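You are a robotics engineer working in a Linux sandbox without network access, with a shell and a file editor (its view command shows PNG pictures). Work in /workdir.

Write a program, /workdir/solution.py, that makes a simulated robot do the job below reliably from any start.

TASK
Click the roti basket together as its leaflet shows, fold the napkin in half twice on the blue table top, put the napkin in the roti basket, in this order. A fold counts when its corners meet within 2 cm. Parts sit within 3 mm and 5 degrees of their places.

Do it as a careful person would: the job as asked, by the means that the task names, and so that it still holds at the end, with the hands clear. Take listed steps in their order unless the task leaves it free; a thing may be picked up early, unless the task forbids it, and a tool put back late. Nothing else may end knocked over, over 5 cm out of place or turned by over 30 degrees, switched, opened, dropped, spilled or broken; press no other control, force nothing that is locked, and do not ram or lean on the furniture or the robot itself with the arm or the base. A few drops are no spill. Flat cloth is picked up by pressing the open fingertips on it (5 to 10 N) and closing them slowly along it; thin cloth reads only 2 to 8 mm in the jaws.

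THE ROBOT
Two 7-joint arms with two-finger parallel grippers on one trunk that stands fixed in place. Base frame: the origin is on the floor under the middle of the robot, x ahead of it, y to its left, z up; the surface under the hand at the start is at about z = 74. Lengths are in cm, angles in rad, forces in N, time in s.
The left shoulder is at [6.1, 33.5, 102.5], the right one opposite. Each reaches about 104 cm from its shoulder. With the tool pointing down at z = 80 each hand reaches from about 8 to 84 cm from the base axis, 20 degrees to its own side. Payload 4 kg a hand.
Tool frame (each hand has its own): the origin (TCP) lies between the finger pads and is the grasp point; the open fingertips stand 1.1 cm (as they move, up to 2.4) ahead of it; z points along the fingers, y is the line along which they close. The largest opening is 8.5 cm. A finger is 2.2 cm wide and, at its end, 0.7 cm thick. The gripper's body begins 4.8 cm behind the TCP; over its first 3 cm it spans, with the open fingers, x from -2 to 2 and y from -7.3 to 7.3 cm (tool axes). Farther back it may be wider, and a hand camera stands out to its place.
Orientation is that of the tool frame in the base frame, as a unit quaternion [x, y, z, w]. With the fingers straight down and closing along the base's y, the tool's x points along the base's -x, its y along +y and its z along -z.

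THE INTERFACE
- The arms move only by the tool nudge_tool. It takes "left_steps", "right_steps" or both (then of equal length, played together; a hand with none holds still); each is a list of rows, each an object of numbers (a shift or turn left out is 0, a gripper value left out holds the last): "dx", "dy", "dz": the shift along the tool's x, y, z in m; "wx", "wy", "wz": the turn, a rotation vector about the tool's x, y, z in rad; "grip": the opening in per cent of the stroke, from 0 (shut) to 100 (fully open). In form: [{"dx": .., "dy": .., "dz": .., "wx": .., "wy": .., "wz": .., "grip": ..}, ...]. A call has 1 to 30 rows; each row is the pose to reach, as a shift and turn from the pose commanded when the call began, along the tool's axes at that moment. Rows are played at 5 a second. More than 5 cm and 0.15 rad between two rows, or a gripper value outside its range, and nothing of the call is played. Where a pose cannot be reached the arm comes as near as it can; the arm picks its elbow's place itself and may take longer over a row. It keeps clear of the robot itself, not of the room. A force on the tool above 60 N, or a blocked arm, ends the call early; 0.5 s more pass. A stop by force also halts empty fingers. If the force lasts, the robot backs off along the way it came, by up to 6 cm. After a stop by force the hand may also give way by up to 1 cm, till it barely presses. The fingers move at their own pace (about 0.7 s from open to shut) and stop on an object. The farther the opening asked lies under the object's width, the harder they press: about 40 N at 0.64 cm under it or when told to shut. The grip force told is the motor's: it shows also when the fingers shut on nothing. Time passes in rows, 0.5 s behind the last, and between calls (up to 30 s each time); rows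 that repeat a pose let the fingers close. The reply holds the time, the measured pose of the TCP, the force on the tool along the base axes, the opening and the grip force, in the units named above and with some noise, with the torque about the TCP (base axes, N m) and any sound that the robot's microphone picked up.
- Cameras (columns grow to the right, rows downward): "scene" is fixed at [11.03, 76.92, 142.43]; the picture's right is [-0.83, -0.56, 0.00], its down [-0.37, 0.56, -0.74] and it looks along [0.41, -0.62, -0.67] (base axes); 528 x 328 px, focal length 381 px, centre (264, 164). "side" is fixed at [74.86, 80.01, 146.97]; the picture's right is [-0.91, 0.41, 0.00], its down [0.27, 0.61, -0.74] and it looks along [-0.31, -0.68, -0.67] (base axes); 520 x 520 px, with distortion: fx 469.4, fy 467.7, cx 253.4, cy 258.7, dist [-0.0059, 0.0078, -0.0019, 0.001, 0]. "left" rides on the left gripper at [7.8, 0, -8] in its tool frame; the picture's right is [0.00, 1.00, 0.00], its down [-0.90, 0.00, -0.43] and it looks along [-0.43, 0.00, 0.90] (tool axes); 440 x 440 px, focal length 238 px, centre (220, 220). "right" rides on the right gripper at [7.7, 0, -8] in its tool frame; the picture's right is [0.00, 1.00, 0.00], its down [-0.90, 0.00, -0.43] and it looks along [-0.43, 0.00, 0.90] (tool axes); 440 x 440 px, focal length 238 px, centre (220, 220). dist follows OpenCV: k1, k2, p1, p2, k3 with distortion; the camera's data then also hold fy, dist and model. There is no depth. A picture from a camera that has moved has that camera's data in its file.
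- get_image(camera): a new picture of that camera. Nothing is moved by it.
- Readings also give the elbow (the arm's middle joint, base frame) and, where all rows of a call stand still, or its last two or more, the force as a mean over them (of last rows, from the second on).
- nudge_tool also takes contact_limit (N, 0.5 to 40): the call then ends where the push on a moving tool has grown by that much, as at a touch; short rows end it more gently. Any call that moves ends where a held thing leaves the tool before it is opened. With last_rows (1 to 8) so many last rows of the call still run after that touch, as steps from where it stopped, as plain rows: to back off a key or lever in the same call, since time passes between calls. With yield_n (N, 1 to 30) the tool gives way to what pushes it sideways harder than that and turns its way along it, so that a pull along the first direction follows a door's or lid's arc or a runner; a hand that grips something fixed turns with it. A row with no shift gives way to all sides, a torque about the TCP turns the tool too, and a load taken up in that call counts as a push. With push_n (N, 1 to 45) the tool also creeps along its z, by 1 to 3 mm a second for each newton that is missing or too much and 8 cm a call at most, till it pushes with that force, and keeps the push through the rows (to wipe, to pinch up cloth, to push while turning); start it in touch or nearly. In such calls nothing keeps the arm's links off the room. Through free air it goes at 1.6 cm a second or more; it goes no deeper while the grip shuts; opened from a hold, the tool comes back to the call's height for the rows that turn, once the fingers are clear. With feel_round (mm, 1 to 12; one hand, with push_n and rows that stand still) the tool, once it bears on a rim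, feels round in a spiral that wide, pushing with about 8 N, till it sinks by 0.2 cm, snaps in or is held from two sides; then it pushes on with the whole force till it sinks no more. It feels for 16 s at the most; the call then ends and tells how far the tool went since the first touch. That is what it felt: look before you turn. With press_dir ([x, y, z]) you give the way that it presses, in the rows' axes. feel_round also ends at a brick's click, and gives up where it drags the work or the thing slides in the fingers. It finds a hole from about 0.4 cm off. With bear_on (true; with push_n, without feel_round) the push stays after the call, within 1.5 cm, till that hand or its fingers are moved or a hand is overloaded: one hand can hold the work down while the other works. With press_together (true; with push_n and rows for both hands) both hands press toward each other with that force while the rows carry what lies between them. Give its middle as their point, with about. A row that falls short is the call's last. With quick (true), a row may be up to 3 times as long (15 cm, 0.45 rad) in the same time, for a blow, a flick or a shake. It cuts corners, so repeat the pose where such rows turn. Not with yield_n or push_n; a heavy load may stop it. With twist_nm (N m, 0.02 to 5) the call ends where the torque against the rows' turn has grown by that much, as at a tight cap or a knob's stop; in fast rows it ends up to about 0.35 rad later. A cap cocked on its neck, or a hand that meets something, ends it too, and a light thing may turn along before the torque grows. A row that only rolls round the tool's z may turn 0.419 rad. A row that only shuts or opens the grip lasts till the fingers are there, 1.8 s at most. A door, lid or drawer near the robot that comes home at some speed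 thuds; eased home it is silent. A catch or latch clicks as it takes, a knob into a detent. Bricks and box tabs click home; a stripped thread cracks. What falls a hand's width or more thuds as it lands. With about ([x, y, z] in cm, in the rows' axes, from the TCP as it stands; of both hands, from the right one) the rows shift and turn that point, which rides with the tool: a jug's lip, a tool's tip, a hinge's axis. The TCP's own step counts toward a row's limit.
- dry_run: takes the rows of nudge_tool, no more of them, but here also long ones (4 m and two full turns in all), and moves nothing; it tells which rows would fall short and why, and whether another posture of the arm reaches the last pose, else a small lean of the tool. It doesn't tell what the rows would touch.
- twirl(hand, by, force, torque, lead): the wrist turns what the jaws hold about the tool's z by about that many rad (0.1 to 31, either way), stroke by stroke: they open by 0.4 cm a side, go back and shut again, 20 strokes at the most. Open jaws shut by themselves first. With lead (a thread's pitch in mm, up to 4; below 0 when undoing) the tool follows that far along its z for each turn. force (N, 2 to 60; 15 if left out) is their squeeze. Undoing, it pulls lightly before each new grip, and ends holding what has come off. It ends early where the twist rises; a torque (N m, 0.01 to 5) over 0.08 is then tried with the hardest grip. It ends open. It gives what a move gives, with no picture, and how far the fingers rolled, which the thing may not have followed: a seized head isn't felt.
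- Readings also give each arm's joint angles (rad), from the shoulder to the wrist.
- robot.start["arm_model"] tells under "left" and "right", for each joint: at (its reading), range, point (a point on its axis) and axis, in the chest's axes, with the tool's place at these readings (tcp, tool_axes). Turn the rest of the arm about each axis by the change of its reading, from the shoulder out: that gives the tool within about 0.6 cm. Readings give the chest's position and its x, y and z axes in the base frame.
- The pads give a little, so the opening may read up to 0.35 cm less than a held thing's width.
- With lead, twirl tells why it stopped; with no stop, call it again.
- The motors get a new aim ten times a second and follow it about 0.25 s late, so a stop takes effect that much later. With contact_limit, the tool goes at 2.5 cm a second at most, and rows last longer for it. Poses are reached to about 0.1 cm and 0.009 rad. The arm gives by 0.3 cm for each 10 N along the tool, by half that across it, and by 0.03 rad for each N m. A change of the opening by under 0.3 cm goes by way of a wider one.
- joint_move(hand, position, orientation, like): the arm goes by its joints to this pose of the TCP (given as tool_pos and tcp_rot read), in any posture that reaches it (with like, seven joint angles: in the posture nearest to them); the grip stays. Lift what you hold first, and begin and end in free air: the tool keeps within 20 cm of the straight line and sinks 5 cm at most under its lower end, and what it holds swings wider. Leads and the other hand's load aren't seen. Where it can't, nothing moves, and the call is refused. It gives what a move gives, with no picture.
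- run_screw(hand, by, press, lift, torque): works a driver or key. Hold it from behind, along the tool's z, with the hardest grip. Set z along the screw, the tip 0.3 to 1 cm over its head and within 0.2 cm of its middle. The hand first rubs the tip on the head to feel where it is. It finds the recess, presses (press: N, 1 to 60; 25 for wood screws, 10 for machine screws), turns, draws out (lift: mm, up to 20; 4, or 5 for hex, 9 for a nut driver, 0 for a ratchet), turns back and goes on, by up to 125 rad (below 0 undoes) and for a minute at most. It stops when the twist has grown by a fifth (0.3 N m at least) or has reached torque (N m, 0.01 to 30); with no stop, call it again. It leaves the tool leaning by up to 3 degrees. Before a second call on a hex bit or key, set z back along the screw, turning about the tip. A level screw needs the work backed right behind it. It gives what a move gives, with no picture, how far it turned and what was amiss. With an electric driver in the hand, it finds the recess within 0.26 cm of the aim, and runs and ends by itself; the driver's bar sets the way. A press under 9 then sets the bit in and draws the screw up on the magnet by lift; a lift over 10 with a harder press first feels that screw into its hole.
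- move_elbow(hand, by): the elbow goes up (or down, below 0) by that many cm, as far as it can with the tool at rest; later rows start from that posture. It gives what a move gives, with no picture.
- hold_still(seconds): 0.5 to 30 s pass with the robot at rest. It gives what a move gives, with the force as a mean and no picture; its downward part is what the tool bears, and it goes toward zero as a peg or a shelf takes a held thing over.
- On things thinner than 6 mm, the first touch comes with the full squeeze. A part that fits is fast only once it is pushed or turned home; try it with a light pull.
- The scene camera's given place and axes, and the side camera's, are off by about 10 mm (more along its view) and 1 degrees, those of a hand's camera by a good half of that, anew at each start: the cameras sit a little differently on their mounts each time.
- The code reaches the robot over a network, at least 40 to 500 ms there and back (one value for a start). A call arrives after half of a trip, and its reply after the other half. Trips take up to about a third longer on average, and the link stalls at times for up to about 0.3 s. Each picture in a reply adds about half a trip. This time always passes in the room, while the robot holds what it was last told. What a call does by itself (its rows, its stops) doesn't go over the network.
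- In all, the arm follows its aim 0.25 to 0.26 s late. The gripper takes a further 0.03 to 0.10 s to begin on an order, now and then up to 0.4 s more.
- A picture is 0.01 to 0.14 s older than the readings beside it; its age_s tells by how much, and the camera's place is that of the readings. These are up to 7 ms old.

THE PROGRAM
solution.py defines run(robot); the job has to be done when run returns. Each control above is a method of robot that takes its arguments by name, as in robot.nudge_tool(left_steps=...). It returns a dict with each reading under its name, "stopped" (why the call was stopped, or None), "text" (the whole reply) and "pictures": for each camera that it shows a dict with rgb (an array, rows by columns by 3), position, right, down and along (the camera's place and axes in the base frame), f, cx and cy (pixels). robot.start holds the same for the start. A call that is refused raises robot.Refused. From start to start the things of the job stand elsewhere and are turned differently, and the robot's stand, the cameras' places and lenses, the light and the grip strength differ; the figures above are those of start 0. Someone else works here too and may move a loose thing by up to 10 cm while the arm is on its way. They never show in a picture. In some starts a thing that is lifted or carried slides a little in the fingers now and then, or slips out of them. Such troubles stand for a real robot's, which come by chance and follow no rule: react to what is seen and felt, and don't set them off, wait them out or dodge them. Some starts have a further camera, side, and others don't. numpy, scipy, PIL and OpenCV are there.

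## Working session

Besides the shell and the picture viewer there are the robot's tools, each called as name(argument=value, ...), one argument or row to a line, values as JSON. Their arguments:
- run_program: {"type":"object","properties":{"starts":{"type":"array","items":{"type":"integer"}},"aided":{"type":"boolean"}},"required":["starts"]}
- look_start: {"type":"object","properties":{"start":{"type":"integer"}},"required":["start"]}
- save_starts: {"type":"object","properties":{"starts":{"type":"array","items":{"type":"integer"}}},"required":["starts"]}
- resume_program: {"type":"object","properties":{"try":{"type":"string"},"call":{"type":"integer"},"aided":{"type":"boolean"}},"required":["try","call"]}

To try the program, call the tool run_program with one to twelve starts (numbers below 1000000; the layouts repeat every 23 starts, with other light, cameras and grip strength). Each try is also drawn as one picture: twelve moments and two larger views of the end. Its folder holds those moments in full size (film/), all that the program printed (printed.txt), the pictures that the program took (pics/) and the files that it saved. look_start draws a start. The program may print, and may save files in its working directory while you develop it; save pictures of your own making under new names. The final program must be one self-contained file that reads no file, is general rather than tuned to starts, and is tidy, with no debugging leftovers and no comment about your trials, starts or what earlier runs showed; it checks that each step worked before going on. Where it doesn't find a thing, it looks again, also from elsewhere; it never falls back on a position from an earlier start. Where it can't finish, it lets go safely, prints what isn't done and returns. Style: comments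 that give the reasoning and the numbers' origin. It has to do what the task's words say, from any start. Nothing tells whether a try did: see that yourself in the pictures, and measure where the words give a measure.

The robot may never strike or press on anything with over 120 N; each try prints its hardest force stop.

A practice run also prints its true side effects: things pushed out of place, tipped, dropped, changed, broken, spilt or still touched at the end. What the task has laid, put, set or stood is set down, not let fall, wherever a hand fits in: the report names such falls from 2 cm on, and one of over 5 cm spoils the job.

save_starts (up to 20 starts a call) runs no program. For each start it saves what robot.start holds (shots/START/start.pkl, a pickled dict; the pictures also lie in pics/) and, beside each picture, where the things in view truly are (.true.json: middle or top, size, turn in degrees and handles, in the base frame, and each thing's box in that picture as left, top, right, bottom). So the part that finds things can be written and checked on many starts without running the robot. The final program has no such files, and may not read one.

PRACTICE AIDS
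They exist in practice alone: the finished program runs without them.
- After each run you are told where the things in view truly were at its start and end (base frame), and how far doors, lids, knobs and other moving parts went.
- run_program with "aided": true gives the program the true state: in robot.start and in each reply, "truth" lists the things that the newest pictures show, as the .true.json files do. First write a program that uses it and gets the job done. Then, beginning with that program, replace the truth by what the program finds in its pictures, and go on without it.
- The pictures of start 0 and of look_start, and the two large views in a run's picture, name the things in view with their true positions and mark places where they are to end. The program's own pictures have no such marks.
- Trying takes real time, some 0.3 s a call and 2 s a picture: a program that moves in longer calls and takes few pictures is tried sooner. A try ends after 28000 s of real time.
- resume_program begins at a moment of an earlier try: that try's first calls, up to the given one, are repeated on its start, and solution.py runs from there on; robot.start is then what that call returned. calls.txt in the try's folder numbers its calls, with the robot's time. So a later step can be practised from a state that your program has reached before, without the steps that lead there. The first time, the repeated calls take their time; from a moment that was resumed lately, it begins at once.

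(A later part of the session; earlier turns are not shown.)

```bash
cd /workdir && ./L 036 0 2 3 4 | grep -v " sight \|^mount\|^E \|refine grid\|refine trim\|grip 0\|grip 1"
```

```text
#### 0
== grid   right t 88 cost  0.58 at [49.2 22.5]    1 lean x 12 y  0 cam    1->  -3 to [ 57.9 -32.8  75.2]   -3 
   018 pick grid sup 0.98 moved 0.25 err [-0.06 -0.07 -0.13] 0.4 tilt 0.0/0
   019 held [0.97, 0.96, 0.96, 0.96, 0.96, 0.96] change [-0.    0.    0.   -0.17  0.01 -0.07] err [-0.04 -0.11 -0.04] 0.7 tilt 0.2/0
   020 refine basket sup 0.74 moved 0.12 err [0.09 0.11 0.02] -0.2 tilt 0.0/0
RES grid OK short 0.08->0.08 F [-0.3, 0.4, 2.3] true [ 0.15 -0.24  0.2 ] -1 tilt 2
== grid   left  t 134 cost  1.24 at [48.8 42. ]   69 lean x -0 y -0 cam   69->   0 to [49.  20.  74.8]    0 STOP
   024 pick grid sup 0.96 moved 0.08 err [0.15 0.02 0.  ] 0.4 tilt 0.0/0
== grid   right t 163 cost  0.46 at [49. 20.]    0 lean x 12 y  0 cam    0->  -3 to [ 57.4 -43.   75.2]   -3 
   027 pick grid sup 0.98 moved 0.18 err [ 0.02 -0.08 -0.  ] 0.8 tilt 0.0/0
   028 held [0.88, 0.87, 0.87, 0.84, 0.88, 0.88] change [-0.01  0.01  0.01 -0.01 -0.06 -0.  ] err [ 0.01 -0.07 -0.12] 0.1 tilt 0.2/0
   029 refine basket sup 1.00 moved 0.13 err [-0.03 -0.05 -0.  ] 0.4 tilt 0.0/0
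    ! r 201.7 [ 57.2  -43.03  78.25] F [0.2, 0.3, 1.6] S 6 (right hand):  by as much as was asked; the commanded pose now lies on th
RES grid NO short 0.24->0.24 F [0.2, 0.3, 1.6] true [ 0.07 -0.05  0.3 ] 1 tilt 4
   031 held [0.91, 0.92, 0.92, 0.93, 0.92, 0.92] change [ 0.01  0.06 -0.02  1.46 -0.12  0.37] err [-0.04 -0.11 -0.15] -0.2 tilt 1.5/3
   032 refine basket sup 0.66 moved 0.05 err [-0.07 -0.05 -0.02] 0.5 tilt 0.0/0
    ! r 217.1 [ 57.06 -42.95  77.97] F [0.7, 0.4, 0.7] S 5 (right hand):  by as much as was asked; the commanded pose now lies on th
RES grid OK short -0.01->-0.01 F [0.7, 0.4, 0.7] true [-0.03 -0.06  0.1 ] 0 tilt 0
== trim   right t 221 cost  0.00 at [ 43.8 -29.9]   91 lean x -0 y -0 cam  -89-> -93 to [ 67.8 -38.3  78.9]   87 
    ! r 231.0 [ 43.87 -29.82  77.63] F [0.2, -0.4, 0.6] S 5 (right hand):  by as much as was asked; the commanded pose now lies on th
the fingers missed a trim; looking again
== trim   left  t 240 cost  8.26 at [ 42.8 -29.9]   93 lean x 20 y -9 cam  -90-> -90 to [ 39.  -16.   75.3]   90 STOP
    ! l 257.6 [ 41.57 -29.68  80.35] F [0.0, 0.2, 1.7] S 1 (left hand): the arm was blocked (hand on something outside); the command
<run_path>.Trouble: the left hand did not get there: S 1 (left hand): the arm was blocked (hand on something outside); the commanded pose is now the measured one
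#### 2
== grid   right t 78 cost  0.57 at [48.6 19. ]  179 lean x 12 y -0 cam   -1->  -5 to [ 56.4 -28.6  75.2]  175 
   018 pick grid sup 0.72 moved 0.03 err [ 0.01 -0.05  0.09] 0.4 tilt 0.0/0
   019 held [0.95, 0.95, 0.95, 0.95, 0.95, 0.95] change [ 0.01 -0.    0.01  0.07  0.05  0.03] err [ 0.03 -0.06 -0.04] 0.3 tilt 0.1/0
   020 refine basket sup 0.77 moved 0.12 err [-0.2  -0.16  0.04] -0.2 tilt 0.0/0
    ! r 117.1 [ 55.99 -28.61  78.66] F [-2.1, 0.4, 0.7] S 4 (right hand):  by as much as was asked; the commanded pose now lies on th
RES grid NO short 0.62->0.62 F [-2.1, 0.4, 0.7] true [0.03 0.13 0.7 ] 0 tilt 2
   022 held [0.97, 0.97, 0.88, 0.97, 0.97, 0.97] change [-0.04 -0.01  0.05 -0.09  2.47 -0.01] err [ 0.03 -0.02  0.03] -0.3 tilt 2.4/2
   023 refine basket sup 0.78 moved 0.14 err [-0.22 -0.14  0.03] -0.4 tilt 0.1/0
    ! r 130.3 [ 56.33 -28.67  78.03] F [0.2, 0.3, 1.8] S 6 (right hand):  by as much as was asked; the commanded pose now lies on th
RES grid OK short -0.01->-0.01 F [0.2, 0.3, 1.8] true [-0.17  0.12  0.1 ] 0 tilt 0
== grid   left  t 133 cost  1.98 at [49.3 39.1]  158 lean x  0 y  0 cam  -22-> -90 to [43. 20. 75.]   90 STOP
   027 pick grid sup 0.99 moved 0.13 err [ 0.09 -0.05  0.06] 0.3 tilt 0.0/0
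== grid   right t 159 cost  0.18 at [43. 20.]   90 lean x  0 y  0 cam   90->  -5 to [ 55.6 -38.9  75.2]   -5 
   030 pick grid sup 0.96 moved 0.13 err [-0.06 -0.05  0.04] 0.1 tilt 0.1/1
   031 held [0.88, 0.88, 0.46, 0.71, 0.88, 0.88] change [-0.01  0.02  0.01 -0.29 -0.09  0.04] err [ 0.03 -0.07  0.08] -0.3 tilt 0.2/0
   032 refine basket sup 0.94 moved 0.18 err [-0.06 -0.07  0.07] 0.1 tilt 0.1/0
    ! r 193.9 [ 55.87 -38.74  77.87] F [-0.9, -0.6, 0.8] S 6 (right hand):  by as much as was asked; the commanded pose now lies on th
RES grid OK short 0.02->0.02 F [-0.9, -0.6, 0.8] true [-0.04 -0.03  0.1 ] 0 tilt 0
== trim   right t 197 cost  0.04 at [ 40.5 -25.6]   83 lean x -0 y  0 cam   83->  85 to [ 46.  -32.8  79. ]   85 
   036 pick trim sup 1.00 moved 0.03 err [0.1  0.13 0.05] -0.0 tilt 0.0/0
   037 held [1.0, 1.0, 1.0, 0.75, 1.0, 1.0] change [ 0.01 -0.   -0.02  0.01  0.3  -0.  ] err [ 0.04  0.08 -0.01] -0.1 tilt 0.3/0
   038 refine basket sup 0.53 moved 0.08 err [-0.03 -0.1   0.09] 0.1 tilt 0.1/0
    ! r 216.5 [ 45.96 -32.77  80.38] F [-0.8, 0.1, 0.2] S 10 (right hand):  by as much as was asked; the commanded pose now lies on t ['heard: snap']
RES trim OK short -0.09->-0.09 F [-0.8, 0.1, 0.2] true [ 0.02  0.01 -0.1 ] 0 tilt 0
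== trim   right t 219 cost  0.86 at [ 86.3 -35.2]    3 lean x 30 y  1 cam    3->  85 to [ 66.2 -34.6  79. ]   85 
   042 pick trim sup 0.68 moved 0.14 err [-0.04  0.1  -0.08] -0.4 tilt 0.0/0
   043 held [0.63, 0.62, 0.49, 0.64, 0.82, 0.62] change [ 0.18  0.01  0.07 -0.03  2.58 -0.03] err [-0.11  0.09 -0.06] -0.4 tilt 2.5/0
   044 refine basket sup 0.49 moved 0.23 err [-0.21  0.14  0.11] -0.9 tilt 0.1/0
   045 refine basket sup 0.61 moved 0.04 err [-0.18  0.12  0.11] -0.8 tilt 0.1/0
    ! r 241.1 [ 65.8  -35.89  81.36] F [0.5, -0.1, 0.7] S 6 (right hand):  by as much as was asked; the commanded pose now lies on th
RES trim NO short 0.94->0.94 F [0.5, -0.1, 0.7] true [-0.24  0.27  1.1 ] -1 tilt 1
   047 held [0.79, 0.79, 0.45, 0.34, 0.79, 0.79] change [-0.02 -0.   -0.02  0.    0.32 -0.01] err [-0.12  0.04 -0.07] 0.4 tilt 0.2/2
   048 refine basket sup 0.50 moved 0.06 err [-0.21  0.16  0.13] -1.1 tilt 0.1/0
    ! r 247.6 [ 65.96 -36.19  81.27] F [-0.7, 0.8, 0.2] S 7 (right hand):  by as much as was asked; the commanded pose now lies on th
RES trim NO short 0.83->0.83 F [-0.7, 0.8, 0.2] true [-0.53  0.15  1.  ] -1 tilt 0
   050 held [0.77, 0.77, 0.43, 0.33, 0.77, 0.77] change [-0.06  0.   -0.03 -0.01  0.47  0.05] err [-0.06  0.08 -0.03] -0.3 tilt 0.3/1
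   051 refine basket sup 0.59 moved 0.08 err [-0.25  0.1   0.15] -1.1 tilt 0.1/0
    ! r 254.6 [ 65.76 -36.1   81.16] F [-0.3, -0.5, 0.0] S 9 (right hand):  by as much as was asked; the commanded pose now lies on th
RES trim NO short 0.58->0.58 F [-0.3, -0.5, 0.0] true [-0.54  0.25  0.9 ] -2 tilt 0
   053 held [0.78, 0.8, 0.47, 0.34, 0.81, 0.78] change [-0.01 -0.   -0.02 -0.    0.38 -0.08] err [-0.02  0.09 -0.08] -0.2 tilt 0.4/0
   054 refine basket sup 0.60 moved 0.04 err [-0.26  0.14  0.15] -1.0 tilt 0.2/0
    ! r 262.0 [ 65.87 -36.02  81.15] F [0.4, -0.3, 1.6] S 10 (right hand):  by as much as was asked; the commanded pose now lies on t
RES trim NO short 0.66->0.66 F [0.4, -0.3, 1.6] true [-0.43  0.15  0.9 ] -1 tilt 0
   056 held [0.76, 0.78, 0.44, 0.32, 0.78, 0.78] change [-0.01  0.   -0.02 -0.01  0.28 -0.01] err [ 0.03  0.06 -0.12] -0.2 tilt 0.3/0
   057 refine basket sup 0.60 moved 0.04 err [-0.26  0.1   0.14] -0.9 tilt 0.2/0
    ! r 269.1 [ 65.91 -36.06  81.1 ] F [-0.4, -0.2, 0.3] S 9 (right hand):  by as much as was asked; the commanded pose now lies on th
RES trim NO short 0.62->0.62 F [-0.4, -0.2, 0.3] true [-0.43  0.15  0.8 ] -1 tilt 0
<run_path>.Trouble: a trim does not go into its place
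#### 3
== grid   left  t 119 cost  2.04 at [55.  31.1]    5 lean x -0 y  0 cam    5->  90 to [47.5 16.  75. ]   90 STOP
   021 pick grid sup 0.95 moved 0.04 err [ 0.18  0.   -0.05] 0.1 tilt 0.0/0
== grid   right t 154 cost  0.11 at [47.5 16. ]   90 lean x  0 y  0 cam   90-> -16 to [ 62.  -35.9  75.2]  -16 
   024 pick grid sup 0.94 moved 0.09 err [ 0.02  0.13 -0.07] -0.7 tilt 0.1/1
   025 held [0.98, 0.98, 0.89, 0.82, 0.98, 0.98] change [-0.    0.02  0.   -0.22 -0.03 -0.04] err [ 0.01 -0.09 -0.12] -0.3 tilt 0.5/0
   026 refine basket sup 0.95 moved 0.08 err [-0.15 -0.02  0.01] 0.0 tilt 0.0/0
RES grid OK short -0.03->-0.03 F [0.4, -1.0, 1.9] true [-0.12  0.02  0.  ] 0 tilt 0
== grid   left  t 192 cost  2.34 at [50.6 53.9]   62 lean x -0 y -0 cam   62->  90 to [47.5 16.  75. ]   90 STOP
a grid is not where it was; looking again
== grid   left  t 219 cost  2.18 at [49.5 44. ]   61 lean x -0 y -0 cam   61->  90 to [47.5 16.  75. ]   90 STOP
   034 pick grid sup 0.96 moved 0.08 err [ 0.1  -0.06 -0.07] 0.1 tilt 0.0/0
== grid   right t 246 cost  0.11 at [47.5 16. ]   90 lean x  0 y  0 cam   90-> -16 to [ 64.8 -26.3  75.2]  -16 
   037 pick grid sup 0.94 moved 0.12 err [-0.05  0.14 -0.1 ] -0.6 tilt 0.1/1
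   038 held [0.89, 0.89, 0.79, 0.65, 0.89, 0.88] change [-0.    0.01 -0.01 -0.25 -0.03 -0.03] err [ 0.03 -0.07 -0.05] -0.5 tilt 0.5/0
   039 refine basket sup 0.64 moved 0.13 err [ 0.06 -0.02 -0.01] -0.9 tilt 0.0/0
    ! r 280.7 [ 64.76 -26.53  77.85] F [0.7, 0.4, 0.4] S 7 (right hand):  by as much as was asked; the commanded pose now lies on th
RES grid NO short 0.16->0.16 F [0.7, 0.4, 0.4] true [ 0.15 -0.12  0.3 ] -1 tilt 1
   041 held [0.87, 0.87, 0.79, 0.72, 0.88, 0.88] change [-0.   -0.01  0.   -0.47 -0.08  0.01] err [ 0.   -0.1  -0.08] -0.3 tilt 0.6/1
   042 refine basket sup 0.76 moved 0.08 err [ 0.14 -0.02 -0.03] -1.0 tilt 0.0/0
    ! r 295.2 [ 64.75 -26.6   77.86] F [-0.1, -0.5, 0.6] S 6 (right hand):  by as much as was asked; the commanded pose now lies on th
RES grid NO short 0.19->0.19 F [-0.1, -0.5, 0.6] true [ 0.08 -0.24  0.3 ] -1 tilt 1
   044 held [0.88, 0.88, 0.79, 0.72, 0.88, 0.88] change [ 0.    0.    0.   -0.14  0.02  0.  ] err [-0.01 -0.11 -0.03] -0.4 tilt 0.4/0
   045 refine basket sup 0.61 moved 0.07 err [ 0.08  0.05 -0.06] -1.1 tilt 0.1/0
    ! r 309.8 [ 64.72 -26.65  77.87] F [0.3, -0.8, 0.6] S 6 (right hand):  by as much as was asked; the commanded pose now lies on th
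RES grid NO short 0.23->0.23 F [0.3, -0.8, 0.6] true [ 0.15 -0.12  0.3 ] -1 tilt 1
   047 held [0.9, 0.89, 0.8, 0.73, 0.89, 0.89] change [ 0.    0.    0.01 -0.07  0.02  0.  ] err [ 0.02 -0.11 -0.06] 0.1 tilt 0.5/0
   048 refine basket sup 0.76 moved 0.03 err [ 0.11  0.05 -0.05] -1.3 tilt 0.1/0
    ! r 324.3 [ 64.7  -26.74  77.88] F [-1.1, 0.2, 0.0] S 6 (right hand):  by as much as was asked; the commanded pose now lies on th
RES grid NO short 0.25->0.25 F [-1.1, 0.2, 0.0] true [ 0.17 -0.21  0.3 ] -1 tilt 1
   050 held [0.88, 0.87, 0.79, 0.72, 0.88, 0.87] change [-0.    0.    0.01 -0.01  0.03  0.  ] err [ 0.   -0.02 -0.11] -0.4 tilt 0.4/1
   051 refine basket sup 0.81 moved 0.03 err [ 0.03  0.01 -0.06] -0.5 tilt 0.2/0
    ! r 338.8 [ 64.75 -26.71  77.87] F [-0.7, 0.0, -0.4] S 6 (right hand):  by as much as was asked; the commanded pose now lies on th
RES grid NO short 0.26->0.26 F [-0.7, 0.0, -0.4] true [ 0.06 -0.12  0.3 ] 0 tilt 1
<run_path>.Trouble: a grid does not go into its place
#### 4
== grid   right t 77 cost  0.06 at [46.2 17.2]   20 lean x  0 y -0 cam   20->  -1 to [ 49.9 -44.2  75.2]   -1 
   018 pick grid sup 0.99 moved 0.07 err [ 0.03 -0.02 -0.04] -0.0 tilt 0.0/0
   019 held [0.97, 0.97, 0.88, 0.81, 0.97, 0.97] change [ 0.    0.    0.01 -0.12  0.02 -0.02] err [-0.01  0.05 -0.01] -0.2 tilt 0.4/0
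   020 refine basket sup 0.96 moved 0.14 err [-0.05  0.03  0.05] 0.1 tilt 0.0/0
    ! r 113.7 [ 50.25 -44.3   77.62] F [-0.2, 0.7, 0.4] S 6 (right hand):  by as much as was asked; the commanded pose now lies on th
RES grid OK short -0.02->-0.02 F [-0.2, 0.7, 0.4] true [ 0.2  -0.05  0.1 ] 0 tilt 0
== grid   left  t 116 cost  0.32 at [45.3 33. ]    4 lean x  0 y  0 cam    4->   0 to [45.5 14.  74.8]    0 STOP
   024 pick grid sup 0.96 moved 0.10 err [-0.08  0.09 -0.01] -0.4 tilt 0.0/0
== grid   right t 140 cost  0.00 at [45.5 14. ]    0 lean x  0 y  0 cam    0->   0 to [ 50.1 -34.1  75.2]    0 
   027 pick grid sup 0.98 moved 0.06 err [ 0.01 -0.08  0.06] -0.2 tilt 0.0/0
   028 held [0.89, 0.89, 0.6, 0.74, 0.89, 0.89] change [ 0.    0.    0.01  0.04 -0.   -0.04] err [-0.03 -0.    0.  ] -0.2 tilt 0.0/0
   029 refine basket sup 0.81 moved 0.23 err [0.17 0.07 0.03] -0.6 tilt 0.0/0
    ! r 171.3 [ 50.1  -34.34  78.05] F [-0.9, 0.5, 0.3] S 6 (right hand):  by as much as was asked; the commanded pose now lies on th
RES grid NO short 0.18->0.18 F [-0.9, 0.5, 0.3] true [ 0.   -0.25  0.2 ] -1 tilt 2
   031 held [0.88, 0.88, 0.8, 0.73, 0.88, 0.88] change [ 0.   -0.02 -0.01 -0.78  0.02 -0.03] err [ 0.05 -0.07 -0.06] -0.2 tilt 0.8/2
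   032 refine basket sup 0.64 moved 0.06 err [0.12 0.04 0.05] -0.8 tilt 0.1/0
    ! r 184.0 [ 50.23 -34.35  77.88] F [-1.0, 0.3, 0.1] S 5 (right hand):  by as much as was asked; the commanded pose now lies on th
RES grid OK short -0.00->-0.00 F [-1.0, 0.3, 0.1] true [ 0.1  -0.05  0.1 ] -1 tilt 0
== trim   right t 187 cost  0.70 at [ 36.2 -37. ]   87 lean x  1 y 10 cam  -93-> -91 to [ 60.3 -39.6  79. ]   89 
   036 pick trim sup 0.88 moved 0.03 err [ 0.17  0.07 -0.11] -0.5 tilt 0.1/0
   037 held [0.46, 0.63, 0.44, 0.42, 0.68, 0.64] change [-0.24 -0.03  0.34 -0.06 -4.13 -0.24] err [-0.01  0.04  0.39] -0.2 tilt 4.1/0
   038 refine basket sup 0.65 moved 0.23 err [-0.1  -0.04  0.04] -0.2 tilt 0.1/0
   039 refine basket sup 0.57 moved 0.04 err [-0.07 -0.07  0.04] 0.0 tilt 0.2/0
    ! r 207.1 [ 60.17 -39.35  81.07] F [-0.7, 0.9, 1.7] S 7 (right hand):  by as much as was asked; the commanded pose now lies on th
RES trim NO short 0.89->0.89 F [-0.7, 0.9, 1.7] true [0.   0.07 0.5 ] 0 tilt 4
   041 held [0.59, 0.6, 0.55, 0.48, 0.6, 0.65] change [-0.03  0.01  0.12  0.01 -1.11  0.07] err [0.03 0.05 0.55] -0.2 tilt 1.2/4
   042 refine basket sup 0.84 moved 0.23 err [-0.11 -0.06  0.05] 0.0 tilt 0.2/0
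   043 refine basket sup 0.76 moved 0.03 err [-0.03  0.01  0.04] 0.2 tilt 0.2/0
    ! r 214.2 [ 60.32 -39.13  81.23] F [-0.4, -0.6, 0.5] S 5 (right hand):  by as much as was asked; the commanded pose now lies on th
RES trim NO short 1.11->1.11 F [-0.4, -0.6, 0.5] true [-0.12 -0.03  0.7 ] 0 tilt 5
   045 held [0.41, 0.6, 0.35, 0.47, 0.57, 0.61] change [ 0.04 -0.   -0.2  -0.11  1.88 -0.02] err [ 0.1  -0.    0.31] -0.6 tilt 2.5/6
   046 refine basket sup 0.80 moved 0.08 err [-0.1  -0.    0.03] -0.0 tilt 0.2/0
    ! r 220.4 [ 60.39 -38.85  81.  ] F [0.4, 0.1, 0.9] S 8 (right hand):  by as much as was asked; the commanded pose now lies on th
RES trim NO short 0.71->0.71 F [0.4, 0.1, 0.9] true [ 0.11 -0.01  0.4 ] 0 tilt 3
   048 held [0.72, 0.72, 0.48, 0.55, 0.72, 0.76] change [-0.02  0.01  0.1  -0.01 -1.11  0.1 ] err [ 0.01 -0.06  0.4 ] -0.0 tilt 0.7/4
   049 refine basket sup 0.69 moved 0.31 err [-0.13 -0.01  0.02] 0.0 tilt 0.3/0
   050 refine basket sup 0.70 moved 0.18 err [-0.13  0.02  0.02] -0.6 tilt 0.3/0
    ! r 227.2 [ 59.94 -38.48  82.02] F [-0.2, 0.1, 0.8] S 4 (right hand):  by as much as was asked; the commanded pose now lies on th
RES trim NO short 1.86->1.86 F [-0.2, 0.1, 0.8] true [-0.01  0.11  1.4 ] -1 tilt 4
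   052 held [0.56, 0.57, 0.31, 0.43, 0.59, 0.59] change [-0.    0.02 -0.01 -0.    0.3   0.2 ] err [0.05 0.02 0.43] 0.1 tilt 0.4/4
   053 refine basket sup 0.34 moved 0.11 err [-0.05 -0.28  0.01] 0.1 tilt 0.3/0
   054 refine basket sup 0.68 moved 0.03 err [-0.16  0.04  0.02] 0.0 tilt 0.0/0
    ! r 256.7 [ 60.17 -38.32  81.04] F [0.4, -0.3, 0.8] S 12 (right hand):  by as much as was asked; the commanded pose now lies on t
RES trim NO short 0.88->0.88 F [0.4, -0.3, 0.8] true [-0.14  0.04  0.5 ] 0 tilt 4
<run_path>.Trouble: a trim does not go into its place
```

```bash
cd /workdir && cat build.sh && cat p1_motion.py
```

```text
#!/bin/sh
# build.sh [dev main]: without arguments the final program
cd /workdir
if [ -n "$1" ]; then cat p1_*.py p2_*.py p3_*.py p4_*.py $(ls p5_*.py 2>/dev/null) p6_*.py dev2.py $1 > solution.py
else cat p[1-6]_*.py | grep -v '#DEV' > solution.py; fi
python -c "compile(open('solution.py').read(),'s','exec')" && wc -l solution.py
import itertools
from collections import namedtuple

import cv2
import numpy as np
from scipy.optimize import least_squares
from scipy.spatial.transform import Rotation

HANDS = ("left", "right")
UP = np.array([0.0, 0.0, 1.0])
TABLE = 74.0            # height of the table top, from the task sheet
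TIP = 2.42              # nearly shut fingertips ahead of the TCP, by touch
STROKE = 8.53           # opening at grip 100
ROW_SHIFT = 4.5         # a row may shift 5 cm and turn 0.15 rad
ROW_TURN = 0.14
REACH = 72.0            # shoulder to wrist: 73.5 stretched, less a reserve
CAMERA = np.array([7.7, 0, -8])     # a hand's camera in the tool's frame,
SIGHT = np.array([-0.43, 0, 0.9])   # and the way it looks
CRUISE = 91.0           # the open fingers then clear the basket's handles


class Trouble(Exception):
    """A step did not work."""


class Mishap(Trouble):
    """A thing is not where it was thought to be; a new look may mend that."""


# ------------------------------------------------------------------ geometry

def unit(v):
    return np.asarray(v, float) / np.linalg.norm(v)


def heading(degrees):
    a = np.radians(degrees)
    return np.array([np.cos(a), np.sin(a), 0.0])


def azimuth(v):
    return np.degrees(np.arctan2(v[1], v[0]))


def wrap(degrees, period=360.0):
    return (degrees + period / 2) % period - period / 2


def turn(axis, degrees):
    return Rotation.from_rotvec(unit(axis) * np.radians(degrees)).as_matrix()


def at_height(p, z):
    return np.array([p[0], p[1], z])


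def down(side, lean=0.0, toward=None):
    """Tool axes with the fingers down and the camera on the azimuth `side`.

    The fingers then swing by `lean` degrees to the azimuth `toward`, which is
    the camera's side if left out."""
    x = heading(side)
    axes = np.column_stack([x, np.cross(-UP, x), -UP])
    way = x if toward is None else heading(toward)
    return turn(np.cross(way, UP), lean) @ axes


class Pose:
    """A place `p` and axes `R`; a @ b is b, given in a's frame."""

    def __init__(self, p, R):
        self.p, self.R = np.array(p, float), np.array(R, float)

    def __matmul__(self, other):
        return Pose(self.point(other.p), self.R @ other.R)

    def point(self, local):
        return self.p + np.asarray(local, float) @ self.R.T

    def local(self, point):
        return (np.asarray(point, float) - self.p) @ self.R

    def inverse(self):
        return Pose(-self.p @ self.R, self.R.T)

    def shifted(self, by):
        return Pose(self.p + by, self.R)

    def backed(self, cm):
        return self.shifted(-cm * self.R[:, 2])

    @property
    def yaw(self):
        return azimuth(self.R[:, 0])


def flat(x, y, yaw, z=TABLE):
    return Pose([x, y, z], turn(UP, yaw))


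def tip_ahead(opening):
    """The fingertips draw back as the fingers open (measured by touch)."""
    return np.interp(opening, [1.7, 3.0, 5.1, STROKE], [TIP, 2.35, 2.06, 1.08])


def tips_at(point, axes):
    return Pose(point, axes).backed(TIP)


def between(a, b, step=ROW_SHIFT, extra_turns=0, rows=1):
    """Poses on the straight way from a to b. The tool's z swings the short
    way; the roll about it can take whole turns more or less."""
    normal = np.cross(a.R[:, 2], b.R[:, 2])
    sine = np.linalg.norm(normal)
    swing = normal / max(sine, 1e-9) * np.arctan2(sine, a.R[:, 2] @ b.R[:, 2])
    swung = Rotation.from_rotvec(swing).as_matrix() @ a.R
    roll = Rotation.from_matrix(swung.T @ b.R).as_rotvec()[2]
    roll += 2 * np.pi * extra_turns
    count = max(rows, np.linalg.norm(b.p - a.p) / step,
                np.hypot(np.linalg.norm(swing), roll) / ROW_TURN)
    count = int(np.ceil(count))
    return [Pose(a.p + (b.p - a.p) * f,
                 Rotation.from_rotvec(swing * f).as_matrix() @ a.R
                 @ Rotation.from_rotvec([0, 0, roll * f]).as_matrix())
            for f in np.arange(1, count + 1) / count]


# ---------------------------------------------------------------------- arms

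class Arms:
    """Moves the hands to poses in the base frame."""

    def __init__(self, robot):
        self.robot = robot
        self.reply = robot.start
        self.aim = {hand: self.pose(hand) for hand in HANDS}
        self.shoulder, self.roll_sign = {}, {}
        for hand in HANDS:
            model = robot.start["arm_model"][hand]
            joint = np.array(model["point"])
            self.shoulder[hand] = joint[1] + robot.start["chest position"]
            self.upper_arm = np.linalg.norm(joint[3] - joint[1])
            self.forearm = np.linalg.norm(joint[5] - joint[3])
            self.hand_length = np.linalg.norm(model["tcp"] - joint[5])
            # The right arm counts its last joint the other way round.
            self.roll_sign[hand] = np.sign(np.dot(model["axis"][6], -UP))

    def pose(self, hand):
        axes = Rotation.from_quat(self.reply[hand + "_tcp_rot"]).as_matrix()
        return Pose(self.reply[hand + "_tool_pos"], axes)

    def opening(self, hand):
        return self.reply[hand + "_opening"]

    def posture(self, hand, pose):
        """Shoulder-to-wrist distance, wrist bend and wrist roll (degrees) of
        the arm at this pose, with the elbow straight up."""
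        wrist = pose.backed(self.hand_length).p
        span = np.linalg.norm(wrist - self.shoulder[hand])
        along = (wrist - self.shoulder[hand]) / span
        a, b = self.upper_arm, self.forearm
        d = np.clip(span, a - b + 0.1, a + b - 0.1)
        foot = (a * a - b * b + d * d) / (2 * d)
        rise = unit(UP - along * along[2]) * np.sqrt(a * a - foot * foot)
        fore = unit((d - foot) * along - rise) @ pose.R
        return span, np.degrees(np.arccos(fore[2])), -azimuth(fore)

    def strain(self, hand, pose):
        """Near 0 for an easy pose, over 1 for one at the arm's limits."""
        span, bend, roll = self.posture(hand, pose)
        # The elbow folds to 24 cm, the wrist bends 117 and rolls 175 degrees;
        # past 150 the arm swings its elbow far out to spare the wrist.
        # A nearly straight wrist has to spin fast for a small move.
        return max((span - REACH + 6) / 6, (31 - span) / 5, (bend - 102) / 12,
                   (25 - bend) / 18, (abs(roll) - 110) / 45, 0.0)

    def unwind(self, hand, pose):
        """Goes by the joints to a pose in free air, ending elbow up."""
        span, bend, roll = self.posture(hand, pose)
        way = azimuth(pose.backed(self.hand_length).p - self.shoulder[hand])
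        sign = self.roll_sign[hand]
        like = np.radians([-sign * way, 35, 0, 75, 0, bend, sign * roll])
        self.reply = self.robot.joint_move(
            hand=hand, position=pose.p.tolist(), like=like.tolist(),
            orientation=Rotation.from_matrix(pose.R).as_quat().tolist())
        self.aim[hand] = self.pose(hand)

    def route(self, hand, goals, step=ROW_SHIFT):
        """Poses through the goals, rolling the way that the wrist can go."""
        here = self.pose(hand)
        joint = self.reply[hand + "_joint angles"][6] * self.roll_sign[hand]
        roll = np.degrees(joint)
        roll += wrap(self.posture(hand, here)[2] - roll)
        poses = []
        for goal in goals:
            for pose in between(here, goal):
                roll += wrap(self.posture(hand, pose)[2] - roll)
            # A little overwinding is better than a whole turn on a short way.
            turns = -round(roll / 360) if abs(roll) > 190 else 0
            poses += between(here, goal, step, turns)
            here, roll = goal, roll + 360 * turns
        return poses

    def nudge(self, **arguments):
        self.reply = self.robot.nudge_tool(**arguments)
        self.aim = {hand: self.pose(hand) for hand in HANDS}

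    def play(self, paths, grip=None, **options):
        """Runs the hands through lists of poses of equal length. Returns
        whether they got to the end."""
        count = len(next(iter(paths.values())))
        done = 0
        while done < count:
            # 21 rows turn less than half a turn, so no rotation vector flips.
            batch = min(21, count - done)
            starts = {hand: self.aim[hand] for hand in paths}
            lead = max(len(between(starts[h], paths[h][done])) for h in paths)
            if lead > 1:
                batch = 1
            steps, ends = {}, {}
            for hand, start in starts.items():
                poses = between(start, paths[hand][done], rows=lead)
                poses = (poses + paths[hand][done + 1:done + batch])[:21]
                steps[hand + "_steps"] = [self.row(start, pose, grip)
                                          for pose in poses]
                ends[hand] = poses[-1]
            self.nudge(**steps, **options)
            if self.reply["stopped"] or "out of reach" in self.reply["text"]:
                return False
            # Rows count from the commanded pose, which each move misses anew
            # by about 0.05 cm. So the readings correct it only by a quarter.
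            for hand, end in ends.items():
                told = self.pose(hand)
                if np.linalg.norm(told.p - end.p) < 0.25 and "push_n" not in options:
                    self.aim[hand] = between(end, told, rows=4)[0]
            done += batch if lead <= 21 else 0
        return True

    @staticmethod
    def row(start, pose, grip):
        step = start.inverse() @ pose
        numbers = [*step.p / 100, *Rotation.from_matrix(step.R).as_rotvec()]
        row = dict(zip(("dx", "dy", "dz", "wx", "wy", "wz"), map(float, numbers)))
        if grip is not None:
            row["grip"] = float(min(100, 100 * grip / STROKE))
        return row

    def move(self, hand, *goals, step=ROW_SHIFT, **options):
        return self.play({hand: self.route(hand, goals, step)}, **options)

    def move_both(self, goals, step=ROW_SHIFT, **options):
        """Straight to the goals, all hands in the same time."""
        rows = max(len(between(self.pose(h), g, step)) for h, g in goals.items())
        return self.play({h: between(self.pose(h), g, step, rows=rows)
                          for h, g in goals.items()}, **options)

    def grip(self, hands, opening):
        row = {"grip": float(min(100, 100 * opening / STROKE))}
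        aim = self.aim
        self.nudge(**{hand + "_steps": [row] for hand in hands})
        if not self.reply["stopped"]:
            self.aim = aim

    def go(self, hand, *goals, **options):
        """A move through free air, which has to succeed."""
        if not self.move(hand, *goals, **options):
            self.fail(hand)

    def fail(self, hand):
        why = self.reply["stopped"] or "the pose is out of reach"
        if "left the tool" in why:
            raise Mishap("it slipped out of the fingers")
        raise Trouble(f"the {hand} hand did not get there: {why}")

    def travel(self, hand, goal, grip=None):
        """To a pose by way of the air above the things. Backing along a
        leaning tool, unlike rising, takes the wrist toward the shoulder."""
        def raised(pose):
            return pose.backed(max(0, (pose.p[2] - CRUISE) / pose.R[2, 2]))

        if self.move(hand, raised(self.pose(hand)), raised(goal), goal, grip=grip):
            return
        if not self.reply["stopped"]:
            # The arm has drifted into a posture that doesn't reach the goal.
            self.go(hand, raised(self.pose(hand)))
            self.unwind(hand, raised(goal).backed(5))
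            return self.go(hand, goal, grip=grip)
        self.fail(hand)

    def heard(self, sound):
        return any("heard" in line and sound in line
                   for line in self.reply["text"].splitlines())
```

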